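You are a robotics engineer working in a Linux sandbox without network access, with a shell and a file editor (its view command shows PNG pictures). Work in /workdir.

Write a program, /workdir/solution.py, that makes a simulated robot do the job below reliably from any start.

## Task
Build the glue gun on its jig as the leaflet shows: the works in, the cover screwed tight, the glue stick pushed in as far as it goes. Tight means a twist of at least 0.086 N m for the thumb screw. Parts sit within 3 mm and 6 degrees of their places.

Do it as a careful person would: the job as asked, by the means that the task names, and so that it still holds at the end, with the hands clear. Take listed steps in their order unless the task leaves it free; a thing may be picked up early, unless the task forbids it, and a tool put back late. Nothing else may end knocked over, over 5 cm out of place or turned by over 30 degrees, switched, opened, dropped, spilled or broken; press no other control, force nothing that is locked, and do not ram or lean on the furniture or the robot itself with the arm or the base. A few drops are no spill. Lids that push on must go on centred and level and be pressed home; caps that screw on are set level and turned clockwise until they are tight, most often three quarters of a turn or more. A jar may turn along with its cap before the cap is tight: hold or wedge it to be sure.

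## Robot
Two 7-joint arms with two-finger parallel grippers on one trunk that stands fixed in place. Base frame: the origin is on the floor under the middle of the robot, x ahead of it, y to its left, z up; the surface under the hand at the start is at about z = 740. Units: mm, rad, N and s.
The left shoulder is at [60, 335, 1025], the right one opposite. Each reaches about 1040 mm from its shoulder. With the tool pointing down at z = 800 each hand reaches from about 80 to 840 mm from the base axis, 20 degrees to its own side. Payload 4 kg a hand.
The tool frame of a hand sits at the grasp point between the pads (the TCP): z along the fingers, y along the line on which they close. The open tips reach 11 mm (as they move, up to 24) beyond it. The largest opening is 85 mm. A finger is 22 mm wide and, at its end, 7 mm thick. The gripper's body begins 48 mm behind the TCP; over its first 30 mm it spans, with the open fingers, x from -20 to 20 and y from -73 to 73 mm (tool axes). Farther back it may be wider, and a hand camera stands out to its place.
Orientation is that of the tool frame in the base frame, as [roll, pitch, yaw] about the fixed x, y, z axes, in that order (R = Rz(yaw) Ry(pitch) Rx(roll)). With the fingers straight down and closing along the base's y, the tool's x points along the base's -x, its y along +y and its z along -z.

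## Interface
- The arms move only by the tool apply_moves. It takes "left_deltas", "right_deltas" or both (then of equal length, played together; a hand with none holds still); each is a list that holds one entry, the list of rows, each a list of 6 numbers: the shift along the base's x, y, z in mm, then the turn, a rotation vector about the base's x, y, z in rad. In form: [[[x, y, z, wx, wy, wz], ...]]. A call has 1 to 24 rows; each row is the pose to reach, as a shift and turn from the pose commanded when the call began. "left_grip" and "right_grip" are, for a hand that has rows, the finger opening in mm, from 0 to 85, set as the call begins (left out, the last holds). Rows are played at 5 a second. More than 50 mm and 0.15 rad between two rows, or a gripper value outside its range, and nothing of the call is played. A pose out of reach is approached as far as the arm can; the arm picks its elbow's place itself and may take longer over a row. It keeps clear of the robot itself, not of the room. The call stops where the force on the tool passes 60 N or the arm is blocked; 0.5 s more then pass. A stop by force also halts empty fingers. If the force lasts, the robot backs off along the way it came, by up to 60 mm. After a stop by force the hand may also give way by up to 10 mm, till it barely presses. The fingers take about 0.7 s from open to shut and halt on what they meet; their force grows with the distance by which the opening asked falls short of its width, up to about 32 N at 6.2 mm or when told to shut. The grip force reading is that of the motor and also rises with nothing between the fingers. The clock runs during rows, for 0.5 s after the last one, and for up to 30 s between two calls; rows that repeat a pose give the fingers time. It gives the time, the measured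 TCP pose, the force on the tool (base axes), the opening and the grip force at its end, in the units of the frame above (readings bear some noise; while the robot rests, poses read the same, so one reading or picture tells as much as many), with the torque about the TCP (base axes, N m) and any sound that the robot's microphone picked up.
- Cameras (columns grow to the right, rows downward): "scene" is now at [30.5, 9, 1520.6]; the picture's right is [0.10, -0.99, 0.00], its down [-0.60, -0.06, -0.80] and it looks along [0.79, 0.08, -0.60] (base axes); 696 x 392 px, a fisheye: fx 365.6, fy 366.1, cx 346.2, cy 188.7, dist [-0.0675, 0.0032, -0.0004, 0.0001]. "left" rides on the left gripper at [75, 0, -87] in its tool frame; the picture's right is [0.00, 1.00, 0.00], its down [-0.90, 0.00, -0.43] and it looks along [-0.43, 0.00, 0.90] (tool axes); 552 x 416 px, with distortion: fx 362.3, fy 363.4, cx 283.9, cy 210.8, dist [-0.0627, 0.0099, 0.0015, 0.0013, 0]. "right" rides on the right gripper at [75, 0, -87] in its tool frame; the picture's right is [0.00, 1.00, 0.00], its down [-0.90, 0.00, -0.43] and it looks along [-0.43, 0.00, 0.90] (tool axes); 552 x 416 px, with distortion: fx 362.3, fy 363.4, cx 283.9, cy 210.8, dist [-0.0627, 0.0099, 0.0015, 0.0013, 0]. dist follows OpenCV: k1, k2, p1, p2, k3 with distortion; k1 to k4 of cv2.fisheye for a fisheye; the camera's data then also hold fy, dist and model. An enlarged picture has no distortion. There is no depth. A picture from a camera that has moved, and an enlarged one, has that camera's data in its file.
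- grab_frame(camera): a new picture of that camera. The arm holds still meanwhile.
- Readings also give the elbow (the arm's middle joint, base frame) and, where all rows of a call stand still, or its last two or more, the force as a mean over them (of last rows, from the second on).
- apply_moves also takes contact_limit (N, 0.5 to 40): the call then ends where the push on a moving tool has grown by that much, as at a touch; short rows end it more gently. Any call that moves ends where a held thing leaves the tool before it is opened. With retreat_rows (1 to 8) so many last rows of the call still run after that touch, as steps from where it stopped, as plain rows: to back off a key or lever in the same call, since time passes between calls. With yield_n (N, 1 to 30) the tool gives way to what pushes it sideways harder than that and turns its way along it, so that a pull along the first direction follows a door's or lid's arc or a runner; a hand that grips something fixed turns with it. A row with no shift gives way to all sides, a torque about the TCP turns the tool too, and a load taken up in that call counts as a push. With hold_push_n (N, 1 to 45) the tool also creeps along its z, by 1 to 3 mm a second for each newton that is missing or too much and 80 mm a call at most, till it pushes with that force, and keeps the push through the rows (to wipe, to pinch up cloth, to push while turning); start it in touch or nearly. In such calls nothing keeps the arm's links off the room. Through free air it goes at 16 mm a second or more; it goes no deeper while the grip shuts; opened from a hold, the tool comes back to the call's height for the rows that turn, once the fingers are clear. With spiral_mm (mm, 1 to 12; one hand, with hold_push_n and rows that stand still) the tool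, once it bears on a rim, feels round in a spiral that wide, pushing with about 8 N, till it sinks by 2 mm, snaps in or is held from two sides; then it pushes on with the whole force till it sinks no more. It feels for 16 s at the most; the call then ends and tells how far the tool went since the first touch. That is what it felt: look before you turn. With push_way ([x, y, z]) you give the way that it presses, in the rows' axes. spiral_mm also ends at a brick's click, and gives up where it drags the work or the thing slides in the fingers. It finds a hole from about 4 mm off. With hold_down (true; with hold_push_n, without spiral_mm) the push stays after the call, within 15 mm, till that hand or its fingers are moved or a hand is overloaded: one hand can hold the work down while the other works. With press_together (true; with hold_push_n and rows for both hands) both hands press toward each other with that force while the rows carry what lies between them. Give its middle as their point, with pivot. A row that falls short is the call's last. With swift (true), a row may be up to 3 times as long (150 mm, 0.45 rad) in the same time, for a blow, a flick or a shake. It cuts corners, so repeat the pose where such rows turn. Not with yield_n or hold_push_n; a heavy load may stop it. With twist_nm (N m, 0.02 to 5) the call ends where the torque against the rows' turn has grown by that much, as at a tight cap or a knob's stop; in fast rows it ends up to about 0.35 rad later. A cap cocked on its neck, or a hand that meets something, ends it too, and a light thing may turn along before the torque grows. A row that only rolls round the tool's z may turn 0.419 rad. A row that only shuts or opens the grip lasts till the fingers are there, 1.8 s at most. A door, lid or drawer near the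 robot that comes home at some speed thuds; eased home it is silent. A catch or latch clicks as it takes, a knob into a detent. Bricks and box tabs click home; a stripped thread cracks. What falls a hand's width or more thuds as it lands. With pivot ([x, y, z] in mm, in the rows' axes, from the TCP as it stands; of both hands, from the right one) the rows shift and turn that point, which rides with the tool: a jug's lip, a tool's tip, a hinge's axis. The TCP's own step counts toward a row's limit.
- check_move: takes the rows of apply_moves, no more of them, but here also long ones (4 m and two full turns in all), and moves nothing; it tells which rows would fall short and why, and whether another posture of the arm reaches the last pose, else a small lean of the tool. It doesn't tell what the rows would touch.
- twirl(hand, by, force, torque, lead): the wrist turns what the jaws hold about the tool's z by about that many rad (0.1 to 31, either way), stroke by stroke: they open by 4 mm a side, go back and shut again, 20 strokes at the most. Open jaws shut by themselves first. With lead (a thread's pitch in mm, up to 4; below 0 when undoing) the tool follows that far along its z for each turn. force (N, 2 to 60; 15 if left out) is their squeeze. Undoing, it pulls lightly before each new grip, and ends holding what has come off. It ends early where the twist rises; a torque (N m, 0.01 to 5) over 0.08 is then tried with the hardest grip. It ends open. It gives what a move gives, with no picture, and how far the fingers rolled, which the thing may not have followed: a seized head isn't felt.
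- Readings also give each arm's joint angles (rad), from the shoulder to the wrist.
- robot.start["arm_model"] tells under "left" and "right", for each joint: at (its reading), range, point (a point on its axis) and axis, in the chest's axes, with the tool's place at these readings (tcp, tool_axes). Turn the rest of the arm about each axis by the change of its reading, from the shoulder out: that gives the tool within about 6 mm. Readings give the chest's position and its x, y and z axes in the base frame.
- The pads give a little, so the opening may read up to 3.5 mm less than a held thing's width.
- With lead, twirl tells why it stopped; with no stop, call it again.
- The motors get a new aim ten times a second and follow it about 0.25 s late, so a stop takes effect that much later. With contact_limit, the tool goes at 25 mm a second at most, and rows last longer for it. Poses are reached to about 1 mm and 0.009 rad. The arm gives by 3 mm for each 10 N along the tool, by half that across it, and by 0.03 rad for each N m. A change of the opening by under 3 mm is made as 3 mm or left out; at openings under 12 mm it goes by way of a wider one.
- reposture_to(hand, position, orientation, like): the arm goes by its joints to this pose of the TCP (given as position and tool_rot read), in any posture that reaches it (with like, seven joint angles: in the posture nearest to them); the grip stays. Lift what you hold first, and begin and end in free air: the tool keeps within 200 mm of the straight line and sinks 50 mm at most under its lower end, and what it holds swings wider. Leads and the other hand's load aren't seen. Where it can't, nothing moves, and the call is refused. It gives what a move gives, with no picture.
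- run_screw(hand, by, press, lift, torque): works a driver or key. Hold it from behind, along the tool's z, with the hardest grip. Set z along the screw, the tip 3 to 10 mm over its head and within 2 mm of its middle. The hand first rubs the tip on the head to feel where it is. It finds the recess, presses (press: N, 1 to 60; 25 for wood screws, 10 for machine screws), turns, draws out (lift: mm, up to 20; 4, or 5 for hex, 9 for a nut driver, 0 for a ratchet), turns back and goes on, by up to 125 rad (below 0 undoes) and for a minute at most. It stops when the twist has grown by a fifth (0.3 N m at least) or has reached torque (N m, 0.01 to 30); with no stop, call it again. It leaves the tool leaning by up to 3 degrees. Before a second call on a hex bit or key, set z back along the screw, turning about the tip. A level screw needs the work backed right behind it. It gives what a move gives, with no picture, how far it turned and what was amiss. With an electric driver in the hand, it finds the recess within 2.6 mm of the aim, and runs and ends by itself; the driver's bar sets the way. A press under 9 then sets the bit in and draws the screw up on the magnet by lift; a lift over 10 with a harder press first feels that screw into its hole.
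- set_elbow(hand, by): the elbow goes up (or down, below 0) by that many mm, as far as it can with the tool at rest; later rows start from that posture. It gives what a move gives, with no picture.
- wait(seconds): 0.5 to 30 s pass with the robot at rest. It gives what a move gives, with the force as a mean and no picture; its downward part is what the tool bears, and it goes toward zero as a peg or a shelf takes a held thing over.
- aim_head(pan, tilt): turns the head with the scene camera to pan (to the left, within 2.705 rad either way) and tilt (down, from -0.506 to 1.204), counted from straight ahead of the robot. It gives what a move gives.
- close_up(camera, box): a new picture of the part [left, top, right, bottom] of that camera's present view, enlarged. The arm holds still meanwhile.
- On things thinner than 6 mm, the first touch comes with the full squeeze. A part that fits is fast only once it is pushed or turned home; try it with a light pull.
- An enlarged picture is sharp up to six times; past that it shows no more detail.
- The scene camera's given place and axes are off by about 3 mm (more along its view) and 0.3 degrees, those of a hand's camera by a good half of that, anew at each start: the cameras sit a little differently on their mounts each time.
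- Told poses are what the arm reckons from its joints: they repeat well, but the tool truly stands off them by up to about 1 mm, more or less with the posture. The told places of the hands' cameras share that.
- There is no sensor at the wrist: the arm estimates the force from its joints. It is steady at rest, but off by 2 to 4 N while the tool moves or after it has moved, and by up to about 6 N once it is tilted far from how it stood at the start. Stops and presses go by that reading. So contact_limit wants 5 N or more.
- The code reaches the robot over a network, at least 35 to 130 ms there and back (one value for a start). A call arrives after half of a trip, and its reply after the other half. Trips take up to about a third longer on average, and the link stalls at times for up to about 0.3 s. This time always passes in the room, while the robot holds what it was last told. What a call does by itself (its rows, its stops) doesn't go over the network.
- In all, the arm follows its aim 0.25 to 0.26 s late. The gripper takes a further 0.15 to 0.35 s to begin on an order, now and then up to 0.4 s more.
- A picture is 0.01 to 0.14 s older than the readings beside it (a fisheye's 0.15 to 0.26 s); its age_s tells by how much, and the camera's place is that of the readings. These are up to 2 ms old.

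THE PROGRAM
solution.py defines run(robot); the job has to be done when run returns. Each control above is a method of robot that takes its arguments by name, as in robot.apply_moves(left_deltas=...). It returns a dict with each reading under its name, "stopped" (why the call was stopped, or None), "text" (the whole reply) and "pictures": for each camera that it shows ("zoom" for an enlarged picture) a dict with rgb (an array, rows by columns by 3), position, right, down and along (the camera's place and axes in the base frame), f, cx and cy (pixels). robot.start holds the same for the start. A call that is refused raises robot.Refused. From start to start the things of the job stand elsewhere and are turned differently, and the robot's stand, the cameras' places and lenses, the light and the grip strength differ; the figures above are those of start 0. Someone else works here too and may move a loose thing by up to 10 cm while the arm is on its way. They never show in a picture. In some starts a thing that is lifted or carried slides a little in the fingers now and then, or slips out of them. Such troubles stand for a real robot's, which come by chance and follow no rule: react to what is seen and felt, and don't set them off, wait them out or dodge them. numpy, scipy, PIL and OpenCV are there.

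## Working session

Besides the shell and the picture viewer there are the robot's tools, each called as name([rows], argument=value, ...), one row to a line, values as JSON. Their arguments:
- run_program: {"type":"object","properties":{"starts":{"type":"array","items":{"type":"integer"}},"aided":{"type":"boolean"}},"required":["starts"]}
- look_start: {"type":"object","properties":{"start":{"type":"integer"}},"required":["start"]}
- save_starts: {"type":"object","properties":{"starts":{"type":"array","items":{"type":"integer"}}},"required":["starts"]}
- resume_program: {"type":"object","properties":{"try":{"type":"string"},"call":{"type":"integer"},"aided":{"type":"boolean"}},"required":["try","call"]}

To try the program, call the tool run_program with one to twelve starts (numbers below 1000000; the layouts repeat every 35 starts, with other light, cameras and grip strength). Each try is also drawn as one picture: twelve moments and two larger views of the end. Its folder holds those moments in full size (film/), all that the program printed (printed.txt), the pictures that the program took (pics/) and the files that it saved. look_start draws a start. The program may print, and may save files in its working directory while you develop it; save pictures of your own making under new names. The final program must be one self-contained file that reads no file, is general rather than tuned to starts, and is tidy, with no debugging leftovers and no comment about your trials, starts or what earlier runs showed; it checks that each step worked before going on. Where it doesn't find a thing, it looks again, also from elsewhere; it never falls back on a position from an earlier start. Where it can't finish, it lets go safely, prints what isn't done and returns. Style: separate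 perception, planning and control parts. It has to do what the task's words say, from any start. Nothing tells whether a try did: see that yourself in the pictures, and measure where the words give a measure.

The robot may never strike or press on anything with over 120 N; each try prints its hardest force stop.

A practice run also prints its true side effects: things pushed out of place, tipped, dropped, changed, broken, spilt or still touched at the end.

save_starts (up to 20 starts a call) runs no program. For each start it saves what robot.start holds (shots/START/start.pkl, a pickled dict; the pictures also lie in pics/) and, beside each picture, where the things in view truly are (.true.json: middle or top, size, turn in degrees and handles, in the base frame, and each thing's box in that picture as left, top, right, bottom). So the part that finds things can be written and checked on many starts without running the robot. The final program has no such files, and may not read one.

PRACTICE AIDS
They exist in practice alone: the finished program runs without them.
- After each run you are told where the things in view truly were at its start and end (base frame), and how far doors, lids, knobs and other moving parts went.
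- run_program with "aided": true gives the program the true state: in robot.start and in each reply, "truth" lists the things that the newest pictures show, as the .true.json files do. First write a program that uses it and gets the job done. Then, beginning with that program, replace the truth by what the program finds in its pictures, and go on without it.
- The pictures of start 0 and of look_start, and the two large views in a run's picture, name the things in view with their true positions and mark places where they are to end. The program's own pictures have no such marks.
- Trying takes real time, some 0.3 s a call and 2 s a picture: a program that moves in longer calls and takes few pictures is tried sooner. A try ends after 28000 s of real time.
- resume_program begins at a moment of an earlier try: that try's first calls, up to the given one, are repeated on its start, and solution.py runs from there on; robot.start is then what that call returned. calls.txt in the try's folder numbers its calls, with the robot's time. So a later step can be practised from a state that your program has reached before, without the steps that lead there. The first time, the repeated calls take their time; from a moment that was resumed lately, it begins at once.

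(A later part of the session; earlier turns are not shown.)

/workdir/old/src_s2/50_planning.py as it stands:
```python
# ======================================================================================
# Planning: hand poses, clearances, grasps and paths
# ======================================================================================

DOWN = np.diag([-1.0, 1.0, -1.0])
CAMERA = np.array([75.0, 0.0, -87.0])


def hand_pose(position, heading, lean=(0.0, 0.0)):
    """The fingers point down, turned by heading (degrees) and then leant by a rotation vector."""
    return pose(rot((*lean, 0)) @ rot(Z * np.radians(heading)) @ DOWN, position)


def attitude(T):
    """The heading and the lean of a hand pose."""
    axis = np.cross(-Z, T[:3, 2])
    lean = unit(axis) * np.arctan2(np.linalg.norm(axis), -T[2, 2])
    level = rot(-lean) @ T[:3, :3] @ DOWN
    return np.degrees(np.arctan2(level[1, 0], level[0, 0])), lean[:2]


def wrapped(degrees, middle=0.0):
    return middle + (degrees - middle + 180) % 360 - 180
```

```bash
cd /workdir && cat src/70_job.py
```

```text
# ======================================================================================
# The job: looking
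# ======================================================================================


class Stuck(Exception):
    """A step that cannot be done."""


class Bench:
    """The robot at its table: brings arms out and home, and looks for things."""

    def __init__(self, robot):
        self.robot, self.world = robot, World()
        self.arms = {side: Arm(robot, side) for side in SIGNS}
        self.arm, self.head = self.arms["left"], None

    def ground(self, *left_out):
        return Ground(self.world, *left_out)

    def park(self, *arms):
        for arm in arms:
            if gap(arm.pose, arm.home)[0] > 10:
                arm.travel(arm.home, self.ground())

    def use(self, side):
        """The arm of a side, with the other one out of its way."""
        self.arm = self.arms[side]
        self.park(*(arm for arm in self.arms.values() if arm is not self.arm))
        return self.arm

    def prepare(self):
        """Calibrate the cameras and find everything."""
        self.park(*self.arms.values())
        for arm in self.arms.values():
            for aside in (0, 120, 240):
                if aside:
                    arm.travel(moved(arm.home, -aside * SIGNS[arm.side] * Y), self.ground())
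                if arm.calibrate() > 0.55:
                    break
            self.park(arm)
        self.head, housing = Head(self.robot), self.world["housing"]
        self.find_large_things()
        rough = housing.pose
        housing.pose = refine(housing.kind, rough, self.views_of(housing.centre, 230, 115), 13, 1.5, 0.3)
        housing.pose = moved(levelled(housing.pose), Z * (JIG_TOP - housing.pose[2, 3]))
        housing.placed = True
        self.head.correction = shift(*apply(housing.pose, housing.shape.centre) - apply(rough, housing.shape.centre))
        for thing in self.world.known(housing):
            thing.pose = self.head.correction @ thing.pose
        self.world["jig"].pose = housing.pose
        for side, arm in self.arms.items():
            sign = SIGNS[side]
            arm.home[1, 3] = sign * min(sign * arm.home[1, 3], sign * self.world.middle[1] + 420)
        self.park(*self.arms.values())
        self.find_small_things()

    def find_large_things(self):
        world = self.world
        things = [world[name] for name in ("housing", "cover", "right board", "left board", "leaflet")]
        for thing in things:
            thing.pose = thing.pose if thing.placed else None
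        world.clutter = []
        for middle, radius in (((620, 0), 560), ((680, 150), 420), ((680, -150), 420)):
            wide = self.head.look(np.r_[middle, JIG_TOP], radius)
            find_fixtures(world, wide, self.head.look)
            world.clutter = world.clutter or find_clutter(world, wide)
            if all(thing.pose is not None for thing in things):
                return
        missing = [thing.name for thing in things if thing.pose is None]
        if missing != ["cover"]:
            raise Stuck("found no " + ", no ".join(missing))

    def find_small_things(self):
        world = self.world
        loose = [t for t in world.things.values() if not t.placed and t.name not in (*FIXTURES, "cover")]
        rows = ([self.head.look(world.middle + (x, y, 0), 160) for y in range(-450, 451, 150)]
                for x in (-40, -290, 150))
        find_parts(world, loose, rows)

    def survey(self, _):
        """Find all loose things anew with the head camera."""
        self.park(*self.arms.values())
        self.find_large_things()
        self.find_small_things()

    def scan(self, part):
        """Search the table for a part with the hand cameras."""
        spots = itertools.product((360, 180, 0, -180, -360), (50, -110, -250))
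        find_parts(self.world, [part], (self.views_of(self.world.middle + (x, y, 0), 290, 150, 1)
                                        for y, x in spots))

    def views_of(self, point, distance, radius, count=2, favoured=None):
        """Pictures of a point that one hand takes from different sides."""
        ground = self.ground()
        costs = {side: plan_view(side, arm.aim, point, distance, [], ground)[1]
                 - 2 * (arm is self.arm) - 20 * (arm is favoured) for side, arm in self.arms.items()}
        arm, views, eyes = self.use(min(costs, key=costs.get)), [], []
        for _ in range(count + 2):
            goal, cost = plan_view(arm.side, arm.aim, point, distance, eyes, ground)
            if len(views) < count and np.isfinite(cost):
                eyes.append(apply(goal, CAMERA))
                arm.travel(goal, ground, 85)
                view = arm.look(point, radius)
                view.pose = moved(view.pose, Z * np.median(arm.height_errors))
                views += [view] * bool(view.off_centre(point) < 0.3)
        return views

    def inspect(self, part):
        """Measure a part and what lies around it from near by; returns whether it is there."""
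        world, spot, rise = self.world, part.centre, None
        if part.name == "stick" and world.uppermost.overlaps(part.shape, part.pose):
            spot = apply(world["housing"].pose, (105, 0, BORE))
        views = self.views_of(spot, *((230, 115) if part.shape.reach > 60 else (180, 55)))
        if not views:
            return False
        anchor = world["jig"] if part.name == "cover" else world.uppermost
        if anchor in world.near(spot, 40):
            rise = remeasure_anchor(world, anchor, spot, views)
        T = measure_part(world, part, views)
        if T is None:
            return False
        part.pose, part.sure = T, True
        flat = lying_flat(world, part) if rise is None else None
        if flat is not None:
            part.pose, rise = flat, apply(flat, part.shape.centre)[2] - part.centre[2]
        if rise is not None:
            self.arm.height_errors.append(np.median(self.arm.height_errors) + rise)
        remeasure_around(world, part, views)
        return True

    def gauge_housing(self, arm):
        """Measure the housing as an arm sees it that cannot do so while it holds its load."""
        housing = self.world["housing"]
        views = self.views_of(housing.centre, 230, 115, favoured=arm)
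        remeasure_anchor(self.world, housing, housing.centre, views)

    def locate(self, part):
        """Measure a part where it was last seen, or else search for it."""
        if part.pose is not None and self.inspect(part):
            return
        for search in (self.survey, self.scan) * 2:
            part.pose = None
            search(part)
            for guess in part.guesses[:3]:
                part.pose, part.sure = guess, False
                if self.inspect(part):
                    return
        part.pose = None
        raise Stuck(f"the {part.name} is nowhere to be seen")


# ======================================================================================
# The job: handling
# ======================================================================================

HOVER = 30.0


class Handler:
    """Picks parts up, puts them in or down, and works on them."""

    def __init__(self, bench):
        self.bench, self.world = bench, bench.world
        self.part = self.in_hand = self.width = None

    @property
    def arm(self):
        return self.bench.arm

    def straddle(self, part, transfer):
        """Bring the open fingers round a part; returns its pose in the hand if that worked."""
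        arm, shape = self.bench.use(transfer.side), part.shape
        T, others = transfer.start, self.world.blockers(part, part.centre)
        above = moved(backed(T @ transfer.grasp, 12), 23 * Z)
        if not arm.travel(above, self.bench.ground(), transfer.opening):
            return None
        view = arm.look(apply(T @ transfer.grasp, 15 * Z), min(25 + shape.reach, 90))
        T = fit(shape, T, [view], (1, 1, 0.3, 0.01, 0.01, 1 / shape.reach), NEAR_REACHES, others)
        part.quality = evidence(shape, T, [view], others), gap(T, transfer.start)
        if evidence(shape, T, [view], others)[0] < 0.3:
            return None
        hand = T @ transfer.grasp
        arm.feel(line(arm.aim, backed(hand, 12), 5) + line(backed(hand, 12), hand, 3), 9)
        x, _, z = apply(inverse(hand), arm.pose[:3, 3])
        if np.hypot(x, z) < 2.5:
            return shift(-x, 0, -z) @ inverse(transfer.grasp)
        self.withdraw()
        return None

    def withdraw(self):
        arm = self.arm
        arm.follow(line(arm.aim, backed(arm.aim, 12), 4)
                   + line(backed(arm.aim, 12), moved(backed(arm.aim, 12), 25 * Z), 9))

    def pick(self, part, transfer):
        """Grip a part and lift it; returns whether it came along."""
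        in_hand = self.straddle(part, transfer)
        if in_hand is not None:
            width = self.arm.jaws(0)
            if abs(width - transfer.width) < 1.5 or transfer.end is None and width > 3:
                self.part, self.width = part, round(width, 0) if transfer.end is None else transfer.width
                self.note_grip(in_hand)
                self.arm.move(moved(self.arm.aim, 25 * Z), 8)
                if self.holds():
                    return True
            self.release(transfer.opening)
        part.sure = False
        return False

    def note_grip(self, in_hand):
        self.in_hand, self.arm.load = in_hand, apply(in_hand, self.part.shape.corners)

    def holds(self):
        """Whether the part is still between the fingers; if so, its pose is brought up to date."""
        there = abs(self.arm.width - self.width) < 3
        if there:
            self.part.pose = self.arm.pose @ self.in_hand
        return there

    def release(self, opening):
        self.arm.jaws(opening)
        self.part, self.arm.load = None, np.zeros((0, 3))
        self.withdraw()

    def hand_for(self, T):
        """The hand pose that brings the held part to T."""
        return T @ inverse(self.in_hand)

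    def carry(self, T):
        """Take the held part to T; returns whether it got there."""
        return self.arm.travel(self.hand_for(T), self.bench.ground(self.part)) and self.holds()

    def sight(self, anchor, goal, doubt):
        """Hover over a goal, and measure the held part and its anchor in the same picture.

        Returns the goal as corrected, or None if the part cannot be brought there.
        """
        arm, part = self.arm, self.part
        if not self.carry(moved(goal, HOVER * Z)):
            return None
        point = apply(self.hand_for(goal), 15 * Z) + 0.6 * HOVER * Z
        view = arm.look(point, min(30 + part.shape.reach, 90))
        part.pose = measure_held(part, arm.pose, view, doubt)
        self.note_grip(inverse(arm.pose) @ part.pose)
        if anchor:
            tie = inverse(anchor.pose) @ goal
            remeasure_anchor(self.world, anchor, point, [view])
            goal = anchor.pose @ tie
        hand = self.hand_for(goal)[None]
        ground = self.bench.ground(part)
        cost = (ground.cramp(moved(hand, 2 * Z), self.width, self.width + 1)
                + ground.strain(arm.side, moved(hand, 20 * Z) @ shift(z=8)))
        return goal if np.isfinite(cost).all() else None

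    def lower(self, T, beyond):
        """Lower the held part until it touches or is beyond T; returns how far above T it is."""
        arm, hand = self.arm, self.hand_for(T)
        arm.touch(pose(arm.aim[:3, :3], np.r_[arm.aim[:2, 3], hand[2, 3] - beyond]), 9)
        return arm.pose[2, 3] - hand[2, 3]

    def wiggle(self, size, degrees, pivot):
        """Feel around with the part barely pressed down, so that it can drop in."""
        arm = self.arm
        base = moved(arm.aim, Z * (arm.pose[2, 3] - arm.aim[2, 3] - 0.5))
        offsets = [shift(*pivot) @ turn(Z, degrees * k) @ shift(*-pivot) for k in (0, 0.5, -0.5, 1, -1)]
        offsets += [shift(*point) for point in circle((0, 0, 0), Z, 2 * size, 8)] + [np.eye(4)]
        arm.follow([offset @ base for offset in offsets for _ in range(2)])

    def put(self, transfer):
        """Put the held part where the transfer ends; returns whether it found its way in."""
        arm, part, anchor, goal = self.arm, self.part, transfer.anchor, transfer.end
        snug, enough = {"screw": (0.6, 4.0), "cover": (1.3, 1.3)}.get(part.kind.name, (2.2, 2.2))
        for attempt in range(3):
            goal = self.sight(anchor, goal, attempt > 0)
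            if goal is None:
                break
            arm.move(moved(self.hand_for(goal), (HOVER - 4) * Z))
            height = self.lower(goal, 2 if anchor else 0.5)
            for size in (1.0, 1.6):
                if anchor and height > snug and self.holds():
                    pivot = apply(goal, (*BOSSES[0], 0) if part.name == "cover" else (0, 0, 0))
                    self.wiggle(size, size * min(2.5, 100 / part.shape.reach), pivot)
                    height = self.lower(goal, 2)
            if not self.holds():
                break
            if height <= enough or not anchor or attempt == 2 and height < enough + 1.5:
                self.release(opening_for(self.width, True))
                return True
            arm.move(moved(arm.aim, 12 * Z), 6)
        self.lay_down()
        return False

    def feed(self, transfer):
        """Thread the held stick into the rear of the gun, feeling for the opening."""
        arm, cover = self.arm, self.world["cover"]
        over = shift(-105, 0, 6) @ inverse(self.world["housing"].pose) @ transfer.end
        if self.sight(cover, self.world["housing"].pose @ over, True) is not None:
            gun = self.world["housing"].pose
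            start, way = gun @ shift(105, 0, -6) @ over, -gun[:3, 0]
            offsets = [(0, 0, 0), *circle((0, 0, 0), way, 3.6, 6), *circle((0, 0, 0), way, 7, 8)]
            for offset in offsets if self.carry(start) else ():
                hand = self.hand_for(moved(start, offset))
                arm.move(hand, 6)
                arm.touch(moved(hand, 60 * way), 9, 4)
                if not self.holds():
                    break
                if (arm.pose - hand)[:3, 3] @ way > 45:
                    return self.drive(self.hand_for(moved(start, (STICK_OUT - STICK_HOME) * way)), way, 13)
                arm.move(hand, 6)
        self.lay_down()

    def drive(self, home, way, force):
        """Push the held stick on until it stops, the hand then being at home, and let it go."""
        arm = self.arm
        arm.move(moved(home, way * (way @ (arm.aim - home)[:3, 3])), 2)
        for more in (0, 5, 10):
            arm.touch(moved(home, 40 * way), force + more)
            if not self.holds() or way @ (home - arm.pose)[:3, 3] < 2:
                break
        arm.move(moved(arm.aim, way * (way @ (arm.pose - arm.aim)[:3, 3])))
        self.release(opening_for(self.width, True))

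    def push_stick(self, stick, transfer, force):
        """Grip the stick where it juts out of the gun, and push it further in."""
        in_hand = self.straddle(stick, transfer)
        if in_hand is not None:
            self.arm.jaws(0)
            self.part, self.width, self.in_hand = stick, transfer.width, in_hand
            self.drive(self.hand_for(transfer.end), -self.world["housing"].pose[:3, 0], force)

    def lay_down(self):
        """Set whatever the hand holds down on a free spot, the same way up."""
        part = self.part
        if self.holds():
            T = plan_rest(self.world, part, self.arm.side, self.in_hand, self.width)
            if self.carry(moved(T, HOVER * Z)):
                self.lower(T, 8)
        if not self.holds():
            T = self.arm.pose @ self.in_hand
            below = Relief(self.world.bodies(part), 0.0).under(apply(T, part.shape.points))
            part.pose = part.kind.resting(T, np.percentile(below, 80))
        part.sure = False
        self.release(self.width + 15)

    def press(self, side, hand, force):
        """Press down with the shut fingers from a hand pose."""
        arm = self.bench.use(side)
        if arm.travel(moved(hand, 8 * Z), self.bench.ground(), 0):
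            arm.touch(moved(hand, -30 * Z), force, 2)
            self.withdraw()

    def swing(self, part, transfer):
        """Push a part that turns on a pin to where the transfer ends, between the open fingers."""
        if self.straddle(part, transfer) is not None:
            self.arm.move(transfer.end @ transfer.grasp, 1.5)
            self.withdraw()

    def stroke(self, point, first, degrees):
        """Turn a screw clockwise, let go and swing back; returns whether the fingers held it."""
        arm, upright = self.arm, first[2, 2] < -0.9999
        angles = np.linspace(0, degrees, int(np.ceil(degrees / (22 if upright else 8))) + 1)
        poses = [shift(*point) @ turn(Z, -angle) @ shift(*-point) @ first for angle in angles]
        held = abs(arm.jaws(0) - 16) < 2 and not arm.follow(poses[1:]) and abs(arm.width - 16) < 2
        arm.jaws(25)
        return held and not arm.follow(poses[-2::-1] + [first])

    def turn_screw(self, screw, boss, count):
        """Give a screw count turns; returns whether it then stands still under a full grip."""
        world, ground = self.world, self.bench.ground(screw)
        cover = world["cover"]
        point = apply(cover.pose, (*boss, 0))
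        strokes = plan_strokes(point, ground, self.arm.side)
        if strokes is None:
            raise Stuck(f"no hand can turn the {screw.name}")
        arm = self.bench.use(strokes.side)

        def look():
            view = arm.look(point + HEAD * Z, 42)
            remeasure_anchor(world, cover, point, [view])
            return knurl_phase(view, apply(cover.pose, (*boss, HEAD)))

        if not arm.travel(moved(strokes.first, 20 * Z), self.bench.ground(), 25):
            return False
        look()
        first = moved(strokes.first, apply(cover.pose, (*boss, 0)) - point)
        point, phases = apply(cover.pose, (*boss, 0)), []
        arm.move(moved(first, 18 * Z))
        arm.touch(first, 9)
        sweeps = [strokes.sweep] * int(np.ceil(360 * count / strokes.sweep))
        if gap(arm.pose, first)[0] < 2.5 and all(self.stroke(point, first, s) for s in sweeps):
            screw.pose = world["housing"].pose @ screw_at(boss, 0)
            phases = [look() for _ in range(2) if self.stroke(point, first, 50)]
        self.withdraw()
        return len(phases) == 2 and alike(*phases) > 0.5


# ======================================================================================
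# The job: its steps
# ======================================================================================


class Job:
    def __init__(self, robot):
        self.bench = Bench(robot)
        self.world, self.hands = self.bench.world, Handler(self.bench)

    @property
    def gun(self):
        return self.world["housing"].pose

    def error(self, part, place):
        """The shift and the turn (degrees) by which a part is off a place, in the gun's frame."""
        T = part.kind.nearest(inverse(self.gun) @ part.pose, place)
        return np.split(difference(T, place) * np.repeat([1, 180 / np.pi], 3), 2)

    def within(self, part, place, aside, above, degrees):
        offset, turned = self.error(part, place)
        return np.hypot(*offset[:2]) < aside and offset[2] < above and np.linalg.norm(turned) < degrees

    def bring(self, part, places, done, put=None):
        """Move a part to places in the gun's frame until done() holds; returns the tries made."""
        bench, shunned = self.bench, {side: [] for side in SIGNS}
        part.placed = False
        for tries in range(14):
            bench.locate(part)
            if done():
                part.placed = True
                return tries
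            goal = Place([self.gun @ place for place in places], self.world.uppermost)
            ground, side = bench.ground(part), bench.arm.side
            transfer = (plan_transfer(part.kind, part.pose, goal, stages_for(self.world, part),
                                      ground, side, shunned)
                        or plan_scoop(part, ground, side, shunned))
            if transfer is None:
                part.pose = None if tries % 2 else part.pose
                part.sure = False
            elif not self.hands.pick(part, transfer):
                shunned[transfer.side].append(transfer.start @ transfer.grasp)
            elif transfer.end is None:
                self.hands.lay_down()
            elif transfer.final and put:
                put(transfer)
            else:
                self.hands.put(transfer)
        raise Stuck(f"the {part.name} does not get to its place")

    def fit_work(self, name):
        """Put one of the works into the housing; returns whether it had to be moved."""
        part, seat = self.world[name], seat_of(name)
        above, degrees = {"cell": (7, 10), "trigger": (1.8, 25)}.get(name, (1.6, 5))
        tries = self.bring(part, [shift(z=4.5 * (name == "cell")) @ seat],
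                           lambda: self.within(part, seat, 2.2, above, degrees))
        if name == "cell":
            self.press_cell()
        if name == "trigger":
            self.align_trigger(3.5)
        return tries > 0

    def press_cell(self):
        cell, seat = self.world["cell"], seat_of("cell")
        for force in (22, 32, 40, 40, 40, None):
            if self.within(cell, seat, 2.2, 1.2, 2):
                return
            if force:
                T = cell.kind.nearest(cell.pose, self.gun @ seat)
                point = apply(T, (0, np.clip(600 * T[2, 1], -22, 22), 0)) + 9 * Z
                side, hand = plan_press(point, self.bench.ground(cell), self.bench.arm.side)
                self.hands.press(side, hand, force)
                cell.pose = self.gun @ seat
                self.bench.locate(cell)
        raise Stuck("the cell does not go home")

    def align_trigger(self, tolerance):
        """Swing the trigger on its pin until it points as the leaflet shows."""
        bench, trigger, seat = self.bench, self.world["trigger"], seat_of("trigger")
        shunned = {side: [] for side in SIGNS}
        for attempt in range(8):
            angle = self.error(trigger, seat)[1][2]
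            if abs(angle) < tolerance + 0.25 * attempt:
                return
            goal = nudged(trigger.pose, np.r_[0, 0, 0, -Z * np.radians(angle + 2.2 * np.sign(angle))])
            transfer = plan_transfer(LEVER, trigger.pose, Place([goal], None), [],
                                     bench.ground(trigger), bench.arm.side, shunned, True)
            if transfer:
                self.hands.swing(trigger, transfer)
                shunned[transfer.side].append(transfer.start @ transfer.grasp)
            bench.inspect(trigger)
        raise Stuck("the trigger stays askew")

    def check_works(self):
        for _ in range(4):
            if not any([self.fit_work(name) for name in WORKS]):
                return
        raise Stuck("the works do not stay in their places")

    def fit_cover(self):
        bench, cover, seat = self.bench, self.world["cover"], shift(z=COVER_TOP)

        def make_ready():
            bench.locate(cover)
            if np.linalg.norm(cover.centre - self.world["housing"].centre) > 160:
                arm = bench.arm
                self.check_works()
                bench.gauge_housing(arm)

        def put(transfer):
            if not self.hands.put(transfer):
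                make_ready()

        def seated():
            heights = apply(cover.pose, np.c_[BOSSES, np.zeros(3)])[:, 2] - JIG_TOP - COVER_TOP
            cover.heights = heights
            return self.within(cover, seat, 4, 3, 3) and heights.max() < 1.5

        make_ready()
        self.bring(cover, [seat], seated, put)
        cover.pose = moved(levelled(cover.pose), Z * (JIG_TOP + COVER_TOP - cover.pose[2, 3]))
        cover.placed = False
        self.world.move(self.world["housing"], cover.pose @ inverse(seat))
        cover.placed = True

    def fit_screw(self, screw, boss):
        seat, still = screw_at(boss, 0), False
        for _ in range(8):
            self.bring(screw, [screw_at(boss, LET_GO)], lambda: self.within(screw, seat, 5, 12, 20))
            rise = self.error(screw, seat)[0][2]
            if still and rise < 1.3:
                return
            still = self.hands.turn_screw(screw, boss, np.clip(rise / PITCH + 0.6, 0.8, 7))
        raise Stuck(f"the {screw.name} does not get tight")

    def fit_stick(self):
        bench, stick, home = self.bench, self.world["stick"], stick_at(STICK_HOME)
        shunned = {side: [] for side in SIGNS}

        def entered():
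            offset, turned = self.error(stick, stick_at(0))
            return offset[0] < 60 and np.hypot(*offset[1:]) < 9 and np.linalg.norm(turned) < 9

        for force in (15, 20, 25, 30, 30, None):
            self.bring(stick, [stick_at(STICK_OUT), stick_at(20), home], entered, self.hands.feed)
            if self.within(stick, home, 1.8, 3, 4):
                return
            transfer = force and plan_transfer(stick.kind, stick.pose, Place([self.gun @ home], None), [],
                                               bench.ground(stick), bench.arm.side, shunned, True)
            if transfer:
                self.hands.push_stick(stick, transfer, force)
        raise Stuck("the stick does not go home")

    def finish(self):
        if not any(self.bench.inspect(self.world["trigger"]) for _ in range(3)):
            raise Stuck("the trigger is not to be seen")
        self.align_trigger(2.5)

    def steps(self):
        yield "the survey of the table", self.bench.prepare
        for name in WORKS:
            yield "the " + name, partial(self.fit_work, name)
        yield "the cover", self.fit_cover
        for screw, boss in zip(self.world.screws, BOSSES):
            yield "the " + screw.name, partial(self.fit_screw, screw, boss)
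        yield "the glue stick", self.fit_stick
        yield "the last check of the trigger", self.finish

    def trouble_with(self, action):
        """Carry out an action; returns what kept it from its end, if anything did."""
        try:
            action()
        except Exception as reason:
            return reason
        return None

    def let_go(self):
        if self.hands.part:
            self.hands.lay_down()
        self.bench.park(*self.bench.arms.values())

    def run(self):
        steps, failures = list(self.steps()), 0
        while steps and failures < 2:
            trouble = self.trouble_with(steps[0][1])
            if trouble:
                failures += 1
                self.trouble_with(self.let_go)
            else:
                steps, failures = steps[1:], 0
        if steps:
            print(f"Stopped: {trouble}. Not done:", ", ".join(name for name, _ in steps))
        self.trouble_with(self.let_go)


def run(robot):
    Job(robot).run()
```

```bash
cd /workdir && cat src/50_planning.py src/60_control.py
```

```text
# ======================================================================================
# Planning: postures, clearances, grasps, transfers and routes
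# ======================================================================================

DOWN = np.diag([-1.0, 1.0, -1.0])
CAMERA = np.array([75.0, 0.0, -87.0])
SIGNS = {"left": 1, "right": -1}
SHOULDER = np.array([60.0, 330.0, 1025.0])
UPPER_ARM, FOREARM, WRIST, LONGEST = 420.8, 314.4, 309.5, 722.0
CRUISE, ELBOW_ROOM = 812.0, 700.0


def hand_pose(position, heading, lean=(0.0, 0.0)):
    """The fingers point down, turned by heading (degrees) and then leant by a rotation vector."""
    return pose(rot((*lean, 0)) @ rot(Z * np.radians(heading)) @ DOWN, position)


def attitude(T):
    """The heading and the lean of a hand pose."""
    lean = rot_vector(tipped(-Z, T[:3, 2])[:3, :3])
    level = rot(-lean) @ T[:3, :3] @ DOWN
    return np.degrees(np.arctan2(level[1, 0], level[0, 0])), lean[:2]


def arm_line(side, poses):
    """The vectors from the shoulder to the wrist."""
    return poses[..., :3, 3] - WRIST * poses[..., :3, 2] - SHOULDER * (1, SIGNS[side], 1)


def elbow_circle(line):
    """The middle and the radius of the circle on which the elbow may lie, from the shoulder."""
    stretch = np.linalg.norm(line, axis=-1, keepdims=True)
    along = (UPPER_ARM ** 2 - FOREARM ** 2 + stretch ** 2) / (2 * stretch)
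    return along * unit(line), np.sqrt(np.maximum(UPPER_ARM ** 2 - along ** 2, 1))


def posture(side, poses):
    """The arm's stretch and the wrist's roll, bend and twist (degrees) at hand poses."""
    line = arm_line(side, poses)
    ahead, (middle, radius) = unit(line), elbow_circle(line)
    up = unit(Z - ahead * ahead[..., 2:])
    swivel = np.radians(25)
    aside = np.cos(swivel) * up + np.sin(swivel) * SIGNS[side] * np.cross(up, ahead)
    forearm = unit(line - middle - radius * aside)
    x, y, z = np.einsum("...ij,...i->j...", poses[..., :3, :3], forearm)
    hinges = unit(np.cross(aside, ahead)) * unit(np.cross(forearm, poses[..., :3, 2]))
    angles = np.arctan2(y, x), np.arccos(z.clip(-1, 1)), np.arccos(hinges.sum(-1).clip(-1, 1))
    return np.linalg.norm(line, axis=-1), *np.degrees(angles)


def sprawl(side, poses):
    """How far to its own side of the robot's middle the elbow or the wrist may get."""
    line = arm_line(side, poses) * (1, SIGNS[side], 1)
    middle, radius = elbow_circle(line)
    elbow = middle[..., 1] + radius[..., 0] * np.sqrt(1 - unit(line)[..., 1] ** 2)
    return SHOULDER[1] + np.maximum(elbow, line[..., 1])


def skin(boxes, spacing, length):
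    """Points on the front of boxes and on the foremost length of their sides."""
    points = []
    for xs, ys, zs in boxes:
        zs = max(zs[0], zs[1] - length), zs[1]
        ticks = [np.linspace(a, b, int(np.ceil((b - a) / spacing)) + 1) for a, b in (xs, ys, zs)]
        x, y, z = np.meshgrid(*ticks)
        outer = np.isin(x, xs) | (z == zs[1]) | (np.isin(y, ys) & (z == zs[0]))
        points.append(np.c_[x[outer], y[outer], z[outer]])
    return np.vstack(points)


@lru_cache(maxsize=None)
def hand_skin(width, opening):
    """Points on the finger tips, and on the rest of the hand."""
    boxes = finger_boxes(width, opening)
    return (np.vstack([skin(boxes[:2], 2.8, 14), skin(boxes[2:6], 4.0, 8)]),
            np.vstack([skin(boxes[6:], 14, 14), skin(BODY_BOXES[:3], 24, 48),
                       skin(BODY_BOXES[3:], 55, 110)]))


class Ground:
    """What the arms must keep clear of: the things on the table, and the room beside it."""

    def __init__(self, world, *left_out):
        leaflet, self.middle = world["leaflet"].pose, world.middle
        self.sheet = None if leaflet is None else leaflet @ turn(Y, LEAFLET_LEAN) @ shift(-4)
        self.reliefs = [Relief(world.bodies(*left_out), margin) for margin in (0.3, 1.5, 4.0, 8.0)]

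    def strain(self, side, poses):
        """What it costs the arm to hold the hand poses: infinite beyond its range."""
        stretch, roll, bend, twist = posture(side, poses)
        aside, cost = sprawl(side, poses) - SIGNS[side] * self.middle[1], 0.0
        for value, easy, limit in ((stretch, 690, LONGEST), (-stretch, -380, -280),
                                   (abs(roll), 135, 163), (bend, 95, 108), (-bend, -40, -25),
                                   (twist, 85, 115), (aside, ELBOW_ROOM - 40, ELBOW_ROOM)):
            share = np.maximum(value - easy, 0) / (limit - easy)
            cost = cost + np.where(share > 1, np.inf, 3 * share ** 2)
        return cost

    def leeway(self, points):
        """How far the last axis of points stays in front of the leaflet."""
        if self.sheet is None:
            return np.full(points.shape[:-2], np.inf)
        return ((self.sheet[:3, 3] - points) @ self.sheet[:3, 0]).min(-1)

    def headroom(self, points):
        """How far the last axis of points stays above the height for travel."""
        return (points[..., 2] - np.maximum(CRUISE, self.reliefs[-1].under(points) + 8)).min(-1)

    def cramp(self, poses, width, opening):
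        """What it costs that the hand comes near things: infinite where it would touch them."""
        cost = np.zeros(len(poses))
        for outline, prices in zip(hand_skin(width, opening),
                                   ((np.inf, 5.0, 0.8, 0.2), (np.inf, np.inf, 6.0, 2.0))):
            for first in range(0, len(poses), 1000):
                points = apply_all(poses[first:first + 1000], outline)
                cells, part = Relief.cells(points), cost[first:first + 1000]
                for relief, price in zip(self.reliefs, prices):
                    part[(points[..., 2] < relief.heights.take(cells)).any(1)] += price
                leeway = self.leeway(points)
                part += np.where(leeway < 6, np.inf, np.interp(leeway, (6, 22), (4, 0)))
        return cost


def backed(poses, distance):
    """Hand poses drawn back as steeply as can be without moving across the pads."""
    pads = poses[..., :3, 1]
    result = poses.copy()
    result[..., :3, 3] += distance * unit(Z - pads * pads[..., 2:])
    return result


Grasps = namedtuple("Grasps", "poses widths costs")


@lru_cache(maxsize=None)
def grasps_of(kind):
    """The hand poses, in a part's frame, that hold it; those on a small patch cost more."""
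    poses, widths, costs = [], [], []
    ticks = np.array(list(itertools.product(np.linspace(-1, 1, 13), [0], np.linspace(-1, 1, 13))))
    for grip, angle in itertools.product(kind.grips, range(0, 360, 5)):
        frame = grip.frame @ turn(Y, angle)
        patch = apply(turn(Y, -angle), ticks * (grip.patch[0], 0, grip.patch[1]))
        body = apply(inverse(frame), kind.shape.points)
        wide = body[abs(body[:, 1]) > grip.width / 2 + 0.5]
        for bite, aside in itertools.product((3, 4.5, 6, 8, 11, 14), (0, 3.5, -3.5, 7, -7, 10, -10)):
            tip = patch[:, 2].min() + bite
            held = patch[(patch[:, 2] <= tip) & (abs(patch[:, 0] - aside) <= 11)]
            if len(held) < 12 or tip - held[:, 2].min() < 2.5 or tip - body[:, 2].min() > 55:
                continue
            if ((wide[:, 2] < tip + 0.8) & (abs(wide[:, 0] - aside) < 11.8)).any():
                continue
            spread = np.linalg.norm(held.std(0))
            inset = min(tip - held[:, 2].mean(), 11 - abs(held[:, 0].mean() - aside))
            for flip in (0, 180):
                poses.append(frame @ shift(aside, 0, tip - tip_depth(grip.width)) @ turn(Z, flip))
                widths.append(grip.width)
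                costs.append((3 / spread) ** 2 + (2.5 / inset) ** 2 + abs(aside) / 14)
    poses = np.array(poses)
    fingerprint = (kind.symmetries[:, None] @ poses * np.log(np.arange(2, 18)).reshape(4, 4))
    distinct = np.unique(fingerprint.sum((2, 3)).min(0).round(5), return_index=True)[1]
    return Grasps(poses[distinct], np.array(widths)[distinct], np.array(costs)[distinct])


def opening_for(width, tight):
    """How wide the fingers open around a part."""
    return max(width + (3.5 if tight else 7), 12.5)


def aversion(poses, failures):
    """What it costs that hand poses are like ones that have failed."""
    like = np.c_[np.full((4, 3), 0.3), [25] * 4]
    return sum(12 * (abs(poses - failed) < like).all((-2, -1)) for failed in failures)


def holding_costs(kind, stations, ground, tight, shunned):
    """The cost, by arm, symmetry and grasp, of holding a part at all of the stations."""
    grasps = grasps_of(kind)
    total = np.zeros((len(SIGNS), len(kind.symmetries), len(grasps.poses)), np.float32)
    for T in stations:
        poses = (T @ kind.symmetries)[:, None] @ grasps.poses
        tilt = np.degrees(np.arccos(np.clip(-poses[..., 2, 2], -1, 1)))
        slant = np.degrees(np.arcsin(np.clip(abs(poses[..., 2, 1]), 0, 1)))
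        total += np.where((tilt < 57) & (slant < 46),
                          (tilt / (22 if tight else 40)) ** 2 + (slant / 18) ** 2, np.inf)
        for side, costs in zip(SIGNS, total):
            left = np.isfinite(costs)
            costs[left] += ground.strain(side, shift(z=20) @ poses[left])
            costs += aversion(poses, shunned[side])
        for width in np.unique(grasps.widths):
            left = np.isfinite(total).any(0) & (grasps.widths == width)
            opening = opening_for(width, tight)
            total[:, left] += ground.cramp(poses[left], width, opening)
            left &= np.isfinite(total).any(0) & (slant > 8)
            total[:, left] += ground.cramp(backed(poses[left], 8), width, opening) / 2
    return total


# A place is a list of poses that a held part must reach, and the thing that they are tied to.
Place = namedtuple("Place", "poses anchor")
# The part lies at start; the hand holds it by grasp (in its frame) and takes it to end.
Transfer = namedtuple("Transfer", "side width opening grasp start end anchor final cost")


def plan_transfer(kind, T, goal, stages, ground, busy_side, shunned, tight=False):
    """The first move on the best way to a goal, which may lead over stages for a new grip."""
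    grasps, detour = grasps_of(kind), 9.0
    take = holding_costs(kind, [T], ground, tight, shunned)
    first = take.min(1) + grasps.costs + np.array([[1.0 * (side != busy_side)] for side in SIGNS])
    places, tables, onward = [goal], [holding_costs(kind, goal.poses, ground, True, shunned)], [0.0]
    if (first + tables[0].min(1)).min() > 1.6 * detour:
        places += stages
        tables += [holding_costs(kind, stage.poses, ground, False, shunned) for stage in stages]
        held = np.array([table.min(1) for table in tables])
        steps = np.array([(held + grasps.costs + row).min((1, 2)) for row in held]) + detour
        onward = np.r_[0, np.full(len(stages), np.inf)]
        for _ in range(4):
            onward = np.minimum(onward, (steps + onward).min(1))
    totals = np.array([first + table.min(1) + rest for table, rest in zip(tables, onward)])
    if not np.isfinite(totals.min()):
        return None if tight else plan_transfer(kind, T, goal, stages, ground, busy_side, shunned, True)
    end, arm, g = np.unravel_index(totals.argmin(), totals.shape)
    return Transfer(list(SIGNS)[arm], grasps.widths[g], opening_for(grasps.widths[g], tight), grasps.poses[g],
                    T @ kind.symmetries[take[arm, :, g].argmin()],
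                    places[end].poses[0] @ kind.symmetries[tables[end][arm, :, g].argmin()],
                    places[end].anchor, end == 0, totals.min())


def plan_scoop(part, ground, busy_side, shunned):
    """A rough grip across a part that no proper one reaches, wherever the fingers fit beside it."""
    points, middle = apply(part.pose, part.shape.points), apply(part.pose, part.shape.solids[0].centre)
    best = None
    for heading, tilt in itertools.product(range(0, 360, 10), (0, 15, -15, 30, -30)):
        T = hand_pose(middle, heading) @ turn(Y, tilt)
        x, y, _ = apply(inverse(T), points).T
        y = y[abs(x) < 19]
        width = 2 * np.ceil(np.ptp(y) / 2)
        if width < 75:
            poses = np.array([T @ shift(aside, (y.min() + y.max()) / 2, bite - tip_depth(width))
                              for aside in (0, 3.5, -3.5, 7, -7) for bite in (6, 4, 2)])
            costs = ground.cramp(poses, width, width + 4) + np.tile([0, 1, 3], 5)
            costs += np.repeat([0, 1, 1, 3, 3], 3) + (tilt / 20) ** 2 + width / 10
            for side in SIGNS:
                cost = (costs + ground.strain(side, shift(z=20) @ poses) + (side != busy_side)
                        + aversion(poses, shunned[side]))
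                if cost.min() < (best.cost if best else np.inf):
                    grasp = inverse(part.pose) @ poses[cost.argmin()]
                    best = Transfer(side, width, width + 4, grasp, part.pose, None, None, False,
                                    cost.min())
    return best


def free_spot(world, part):
    """A bare spot of the table that both hands reach, well away from its edge."""
    spots = np.array(list(itertools.product((370, 410, 450), range(-200, 201, 50), [TABLE])))
    taken = np.vstack([apply(T, shape.points) for shape, T in world.bodies(part)])
    room = np.linalg.norm(spots[:, None, :2] - taken[:, :2], axis=2).min(1)
    drawback = abs(spots - (450, 0, 0)) @ (0.3, 0.1, 0)
    return spots[np.argmax(np.minimum(room, 60 + part.shape.reach) - drawback)]


def plan_rest(world, part, side, in_hand, width):
    """The pose in which a held part can be set down on a free spot without turning it over."""
    ground, spot, yaws = Ground(world, part), free_spot(world, part), np.arange(-180, 180, 15)
    poses = np.array([part.kind.resting(shift(*spot) @ turn(Z, yaw) @ moved(part.pose, -part.centre),
                                        TABLE) for yaw in yaws])
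    hands = shift(z=15) @ poses @ inverse(in_hand)
    cost = np.minimum(ground.cramp(hands, width, width + 15), 30) + ground.strain(side, hands)
    return poses[np.argmin(cost + abs(yaws) / 90)]


def stages_for(world, part):
    """Places at which a part can be set down and gripped anew."""
    kind, spot, poses = part.kind, free_spot(world, part), []
    for rest, yaw in itertools.product(kind.rests, range(0, 360, 45)):
        T = shift(*spot) @ turn(Z, yaw) @ rest @ shift(*-kind.shape.centre)
        T = kind.resting(T, TABLE)
        if kind.shape.base(T) < TABLE + 3 and all(gap(kind.nearest(T, P), P)[1] > 5 for P in poses):
            poses.append(T)
    stages = [Place([T], None) for T in poses]
    if kind.name == "screw":
        board = world["right board"]
        holes = [board.pose @ shift(x, y, RACK_TOP + HEAD / 2 + LET_GO) for x, y in RACK_HOLES]
        stages += [Place([T], board) for T in holes if not world.near(T[:3, 3], 12, board, part)]
    return stages


def plan_press(point, ground, busy_side):
    """The arm and the hand pose with which the shut finger tips reach a point from above."""
    pads = pad_shape(0).corners
    options = []
    for side in SIGNS:
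        poses = []
        for heading, tilt in itertools.product(range(0, 360, 10), (0, 12, -12, 24, -24)):
            T = hand_pose((0, 0, 0), heading) @ turn(Y, tilt)
            tips = apply(T, pads)
            poses.append(moved(T, point - tips[tips[:, 2] < tips[:, 2].min() + 0.01].mean(0)))
        poses = np.array(poses)
        cost = ground.strain(side, poses) + ground.cramp(poses, 0, 0) + 40 * (1 + poses[:, 2, 2])
        options.append((cost.min() + 2 * (side != busy_side), side, poses[cost.argmin()]))
    return min(options, key=lambda option: option[0])[1:]


# The hand turns a screw about its upright axis through sweep degrees, beginning at the pose first.
Strokes = namedtuple("Strokes", "side first sweep tilt")


def plan_strokes(point, ground, busy_side):
    """The best way to turn the head of the screw that sits in the cover at a point."""
    pads, step, best, most = pad_shape(16).corners, 5, None, 0.0
    for side, tilt in itertools.product(SIGNS, (0, 10, -10, 19, -19, 28, -28, 36, -36)):
        T = hand_pose((0, 0, 0), 0) @ turn(Y, tilt)
        T = moved(T, -apply(T, (-4 * np.sign(tilt), 0, tip_depth(16) - 5)))
        T = moved(T, Z * (2 - apply(T, pads)[:, 2].min()))
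        poses = np.array([shift(*point) @ turn(Z, -angle) @ T for angle in range(0, 360, step)])
        cost = np.tile(ground.strain(side, poses) + np.where(ground.cramp(poses, 16, 25) < 12, 0, np.inf), 2)
        for count in range(7, 36):
            worst = sliding_window_view(cost, count).max(1)
            sweep = step * (count - 1)
            merit = (sweep / (sweep + 90) * (1 if tilt else 1.5)
                     / (1 + worst.min() / 8 + abs(tilt) / 100 + 0.1 * (side != busy_side)))
            if merit > most:
                best, most = Strokes(side, poses[worst.argmin() % len(poses)], sweep, tilt), merit
    return best


def plan_view(side, start, point, distance, eyes, ground):
    """A hand pose near start that shows the point from another side than the earlier eyes do."""
    outward = np.cross(unit(arm_line(side, hand_pose(point, 0)) * (1, 1, 0)), Z)[:2]
    poses = []
    for heading, lean, angle in itertools.product(range(0, 360, 15), np.radians([-15, 0, 15, 30]),
                                                  np.radians([18, 28, 38])):
        T = hand_pose((0, 0, 0), heading, lean * outward)
        sight = CAMERA + distance * np.array([-np.sin(angle), 0, np.cos(angle)])
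        poses.append(moved(T, point - apply(T, sight)))
    poses = np.array(poses)
    rays = unit(poses[:, :3, :3] @ CAMERA + poses[:, :3, 3] - point)
    points = apply_all(poses, np.vstack(hand_skin(85, 85)))
    cost = ground.strain(side, poses) + ((np.degrees(np.arccos(rays[:, 2])) - 30) / 12) ** 2
    cost += abs(posture(side, poses)[1] - posture(side, start)[1]) / 90 + 8 * (1 + poses[:, 2, 2])
    for eye in eyes:
        apart = np.degrees(np.arccos(np.clip(rays @ unit(eye - point), -1, 1)))
        cost += (np.maximum(42 - apart, 0) / 10) ** 2
    cost[(ground.headroom(points) < -6) | (ground.leeway(points) < 20)] = np.inf
    return poses[cost.argmin()], cost.min()


def line(start, goal, step):
    """Evenly spaced poses on the straight way to the goal."""
    way = difference(goal, start)
    count = int(np.ceil(max(np.linalg.norm(way[:3]) / step, np.linalg.norm(way[3:]) / 0.135, 0.1)))
    return [nudged(start, way * (i + 1) / count) for i in range(count)]


def swing(side, roll, start, goal):
    """Poses from start to goal, turning whichever way keeps the wrist's roll in its range."""
    ends = [np.r_[T[:3, 3], np.hstack(attitude(T))] for T in (start, goal)]
    options = []
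    for extra in (0, 360, -360):
        change = ends[1] - ends[0]
        change[3] = wrapped(change[3]) + extra
        angle = abs(np.radians(change[3])) + np.linalg.norm(change[4:])
        count = int(np.ceil(max(np.linalg.norm(change[:3]) / 42, angle / 0.13, 0.1)))
        states = ends[0] + change * np.linspace(0, 1, count + 1)[:, None]
        poses = np.array([hand_pose(s[:3], s[3], s[4:]) for s in states])
        rolls = np.unwrap(np.r_[roll, posture(side, poses)[1]], period=360)
        options.append((max(abs(rolls[-1]), 180) + 0.1 * abs(change[3]), poses))
    return min(options, key=lambda option: option[0])[1]


def plan_route(side, roll, start, goal, outline, ground):
    """Poses that lead up, across and down; outline has points of the hand and of its load."""
    def cleared(T):
        T = moved(T, Z * max(0, -ground.headroom(apply(T, outline))))
        T = moved(T, -X * max(0, 15 - ground.leeway(apply(T, outline))))
        reach = arm_line(side, T)
        return moved(T, -unit(reach * (1, 1, 0)) * max(0, np.linalg.norm(reach) - LONGEST))

    corners = [start, *map(cleared, swing(side, roll, cleared(start), cleared(goal))), goal]
    return [T for A, B in zip(corners, corners[1:]) if max(gap(A, B)) > 1e-3
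            for T in line(A, B, 48)] + [goal]
# ======================================================================================
# Control: the cameras and the arms
# ======================================================================================


class Camera:
    def __init__(self, robot, name):
        self.robot, self.name = robot, name
        self.lens = robot.start["pictures"][name]
        self.size = np.array(self.lens["rgb"].shape[1::-1])
        self.correction, self.gain = np.eye(4), np.ones(3)

    def pixel_of(self, point, T):
        """Where a point lies in the plain picture when the camera stands at T, and its scale."""
        lens, local = self.lens, apply(inverse(T), point)
        ray = local[:2] / max(local[2], 1.0)
        radius = np.linalg.norm(ray) + 1e-9
        if lens["model"] == "fisheye":
            angle = np.arctan(radius)
            ray *= angle / radius * np.polyval([*lens["dist"][::-1], 1], angle ** 2)
        else:
            ray *= np.polyval([*lens["dist"][1::-1], 1], min(radius, 1) ** 2)
        place = ray * (lens["f"], lens["fy"]) + (lens["cx"], lens["cy"])
        return place, lens["f"] / np.linalg.norm(local)

    def close_up(self, centre, radius, T, aspect):
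        place, scale = self.pixel_of(centre, T)
        half = np.minimum(max(34, radius * scale) * np.array([aspect, 1]), self.size / 2 - 1)
        place = np.clip(place, half, self.size - 1 - half)
        frame = [int(value) for value in np.r_[place - half, place + half].round()]
        return self.robot.close_up(camera=self.name, box=frame)["pictures"]["zoom"]


class Head(Camera):
    def __init__(self, robot):
        super().__init__(robot, "scene")
        robot.aim_head(pan=0.0, tilt=0.85)
        self.pose = camera_pose(robot.grab_frame(camera="scene")["pictures"]["scene"])
        spot = np.array([400, 0, TABLE])
        self.gain = white_balance(self.look(spot, 400), spot, (50, 300))

    def look(self, centre, radius):
        return View(self.close_up(centre, radius, self.pose, 1.0), self.correction, self.gain)


class Arm(Camera):
    """An arm with its gripper and camera. aim is the pose that the robot was last told."""

    def __init__(self, robot, side):
        super().__init__(robot, side)
        self.side = side
        self.read(robot.start)
        self.aim, self.samples = self.pose, 6
        self.mount = inverse(self.pose) @ camera_pose(self.lens)
        self.home = hand_pose((380, 430 * SIGNS[side], 1040), 65 * SIGNS[side])
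        self.load = np.zeros((0, 3))
        self.height_errors = [0.5]

    def read(self, reply):
        turned = Rotation.from_euler("xyz", reply[self.side + "_tool_rot"]).as_matrix()
        self.pose = pose(turned, reply[self.side + "_position"])
        self.width = reply[self.side + "_width"]
        self.force = np.array(reply[self.side + "_wrist_force"])
        self.roll = -SIGNS[self.side] * np.degrees(reply[self.side + "_joint angles"][6])
        return reply["stopped"]

    def play(self, rows, grip=None, **options):
        options[self.side + "_deltas"] = [np.asarray(rows, float).tolist()]
        if grip is not None:
            options[self.side + "_grip"] = float(min(grip, 85))
        return self.read(self.robot.apply_moves(**options))

    def follow(self, poses, grip=None, free=False, **options):
        """Pass through the poses; returns why the robot stopped short, if it did."""
        for first in range(0, len(poses), 22):
            part, before = poses[first:first + 22], self.aim
            stopped = self.play([difference(T, before) for T in part], grip, **options)
            self.aim = part[-1]
            distance, angle = gap(self.pose, self.aim)
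            if stopped and "row's line" in stopped:
                passed = [T for A, B in zip([before, *part], part) for T in line(A, B, 0.1)]
                self.aim = min(passed, key=lambda T: np.hypot(*gap(T, self.pose)))
                self.samples = min(self.samples, 4)
            elif stopped or max(distance, 2 * angle) > (4 if free else 10):
                self.aim, self.samples = self.pose, 1
            elif free and part[-1] is poses[-1]:
                self.samples = min(self.samples + 1, 12)
                self.aim = nudged(self.aim, difference(self.pose, self.aim) / self.samples)
            if stopped:
                return stopped
        return None

    def move(self, goal, step=20.0, **options):
        """Go straight to the goal."""
        return self.follow(line(self.aim, goal, step) + [goal], **options)

    def feel(self, poses, force):
        """Pass through the poses until something pushes back; returns whether it did.

        A stop that leaves no push behind was a jolt in the arm's own joints.
        """
        while True:
            before = self.pose[:3, 3]
            if not self.follow(poses, contact_limit=force):
                return False
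            way = self.pose[:3, 3] - before
            if np.linalg.norm(way) < 2 or self.force @ unit(way) < -3.5:
                return True
            poses = poses[np.argmin([gap(T, self.aim)[0] for T in poses]):]

    def touch(self, goal, force, step=3.0):
        """Go straight towards the goal until something pushes back; returns whether it did."""
        return self.feel(line(self.aim, goal, step), force)

    def travel(self, goal, ground, grip=None):
        """Go to the goal over everything on the table; returns whether the hand got there."""
        for _ in range(2):
            outline = np.vstack([*hand_skin(0, 85), self.load])
            route = plan_route(self.side, self.roll, self.aim, goal, outline, ground)
            if self.follow(route, grip, free=True):
                return False
            distance, angle = gap(self.pose, goal)
            if distance < 4 and angle < 2:
                return True
        return False

    def jaws(self, width):
        self.play([np.zeros(6)], width)
        return self.width

    def look(self, centre, radius):
        picture = self.close_up(centre, radius, self.pose @ self.mount, self.size[0] / self.size[1])
        view = View(picture, self.pose @ self.correction @ inverse(self.pose), self.gain)
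        view.blockers = [(finger_shape(round(self.width)), self.pose, 0.5)]
        return view

    def calibrate(self):
        """Learn the camera's colour cast and its true place; returns how well that went."""
        spot = np.r_[self.pose[:2, 3], TABLE]
        self.gain = self.gain * white_balance(self.look(spot, 80), spot, (50, 50))
        self.correction, views, widths = np.eye(4), [], []
        for width in (44, 22):
            widths.append(self.jaws(width))
            view = self.look(apply(self.pose, 12 * Z), width / 2 + 8)
            view.pose, view.blockers = inverse(self.pose) @ view.pose, []
            views.append(view)
        self.correction, share = mount_error(widths, views)
        return share
```

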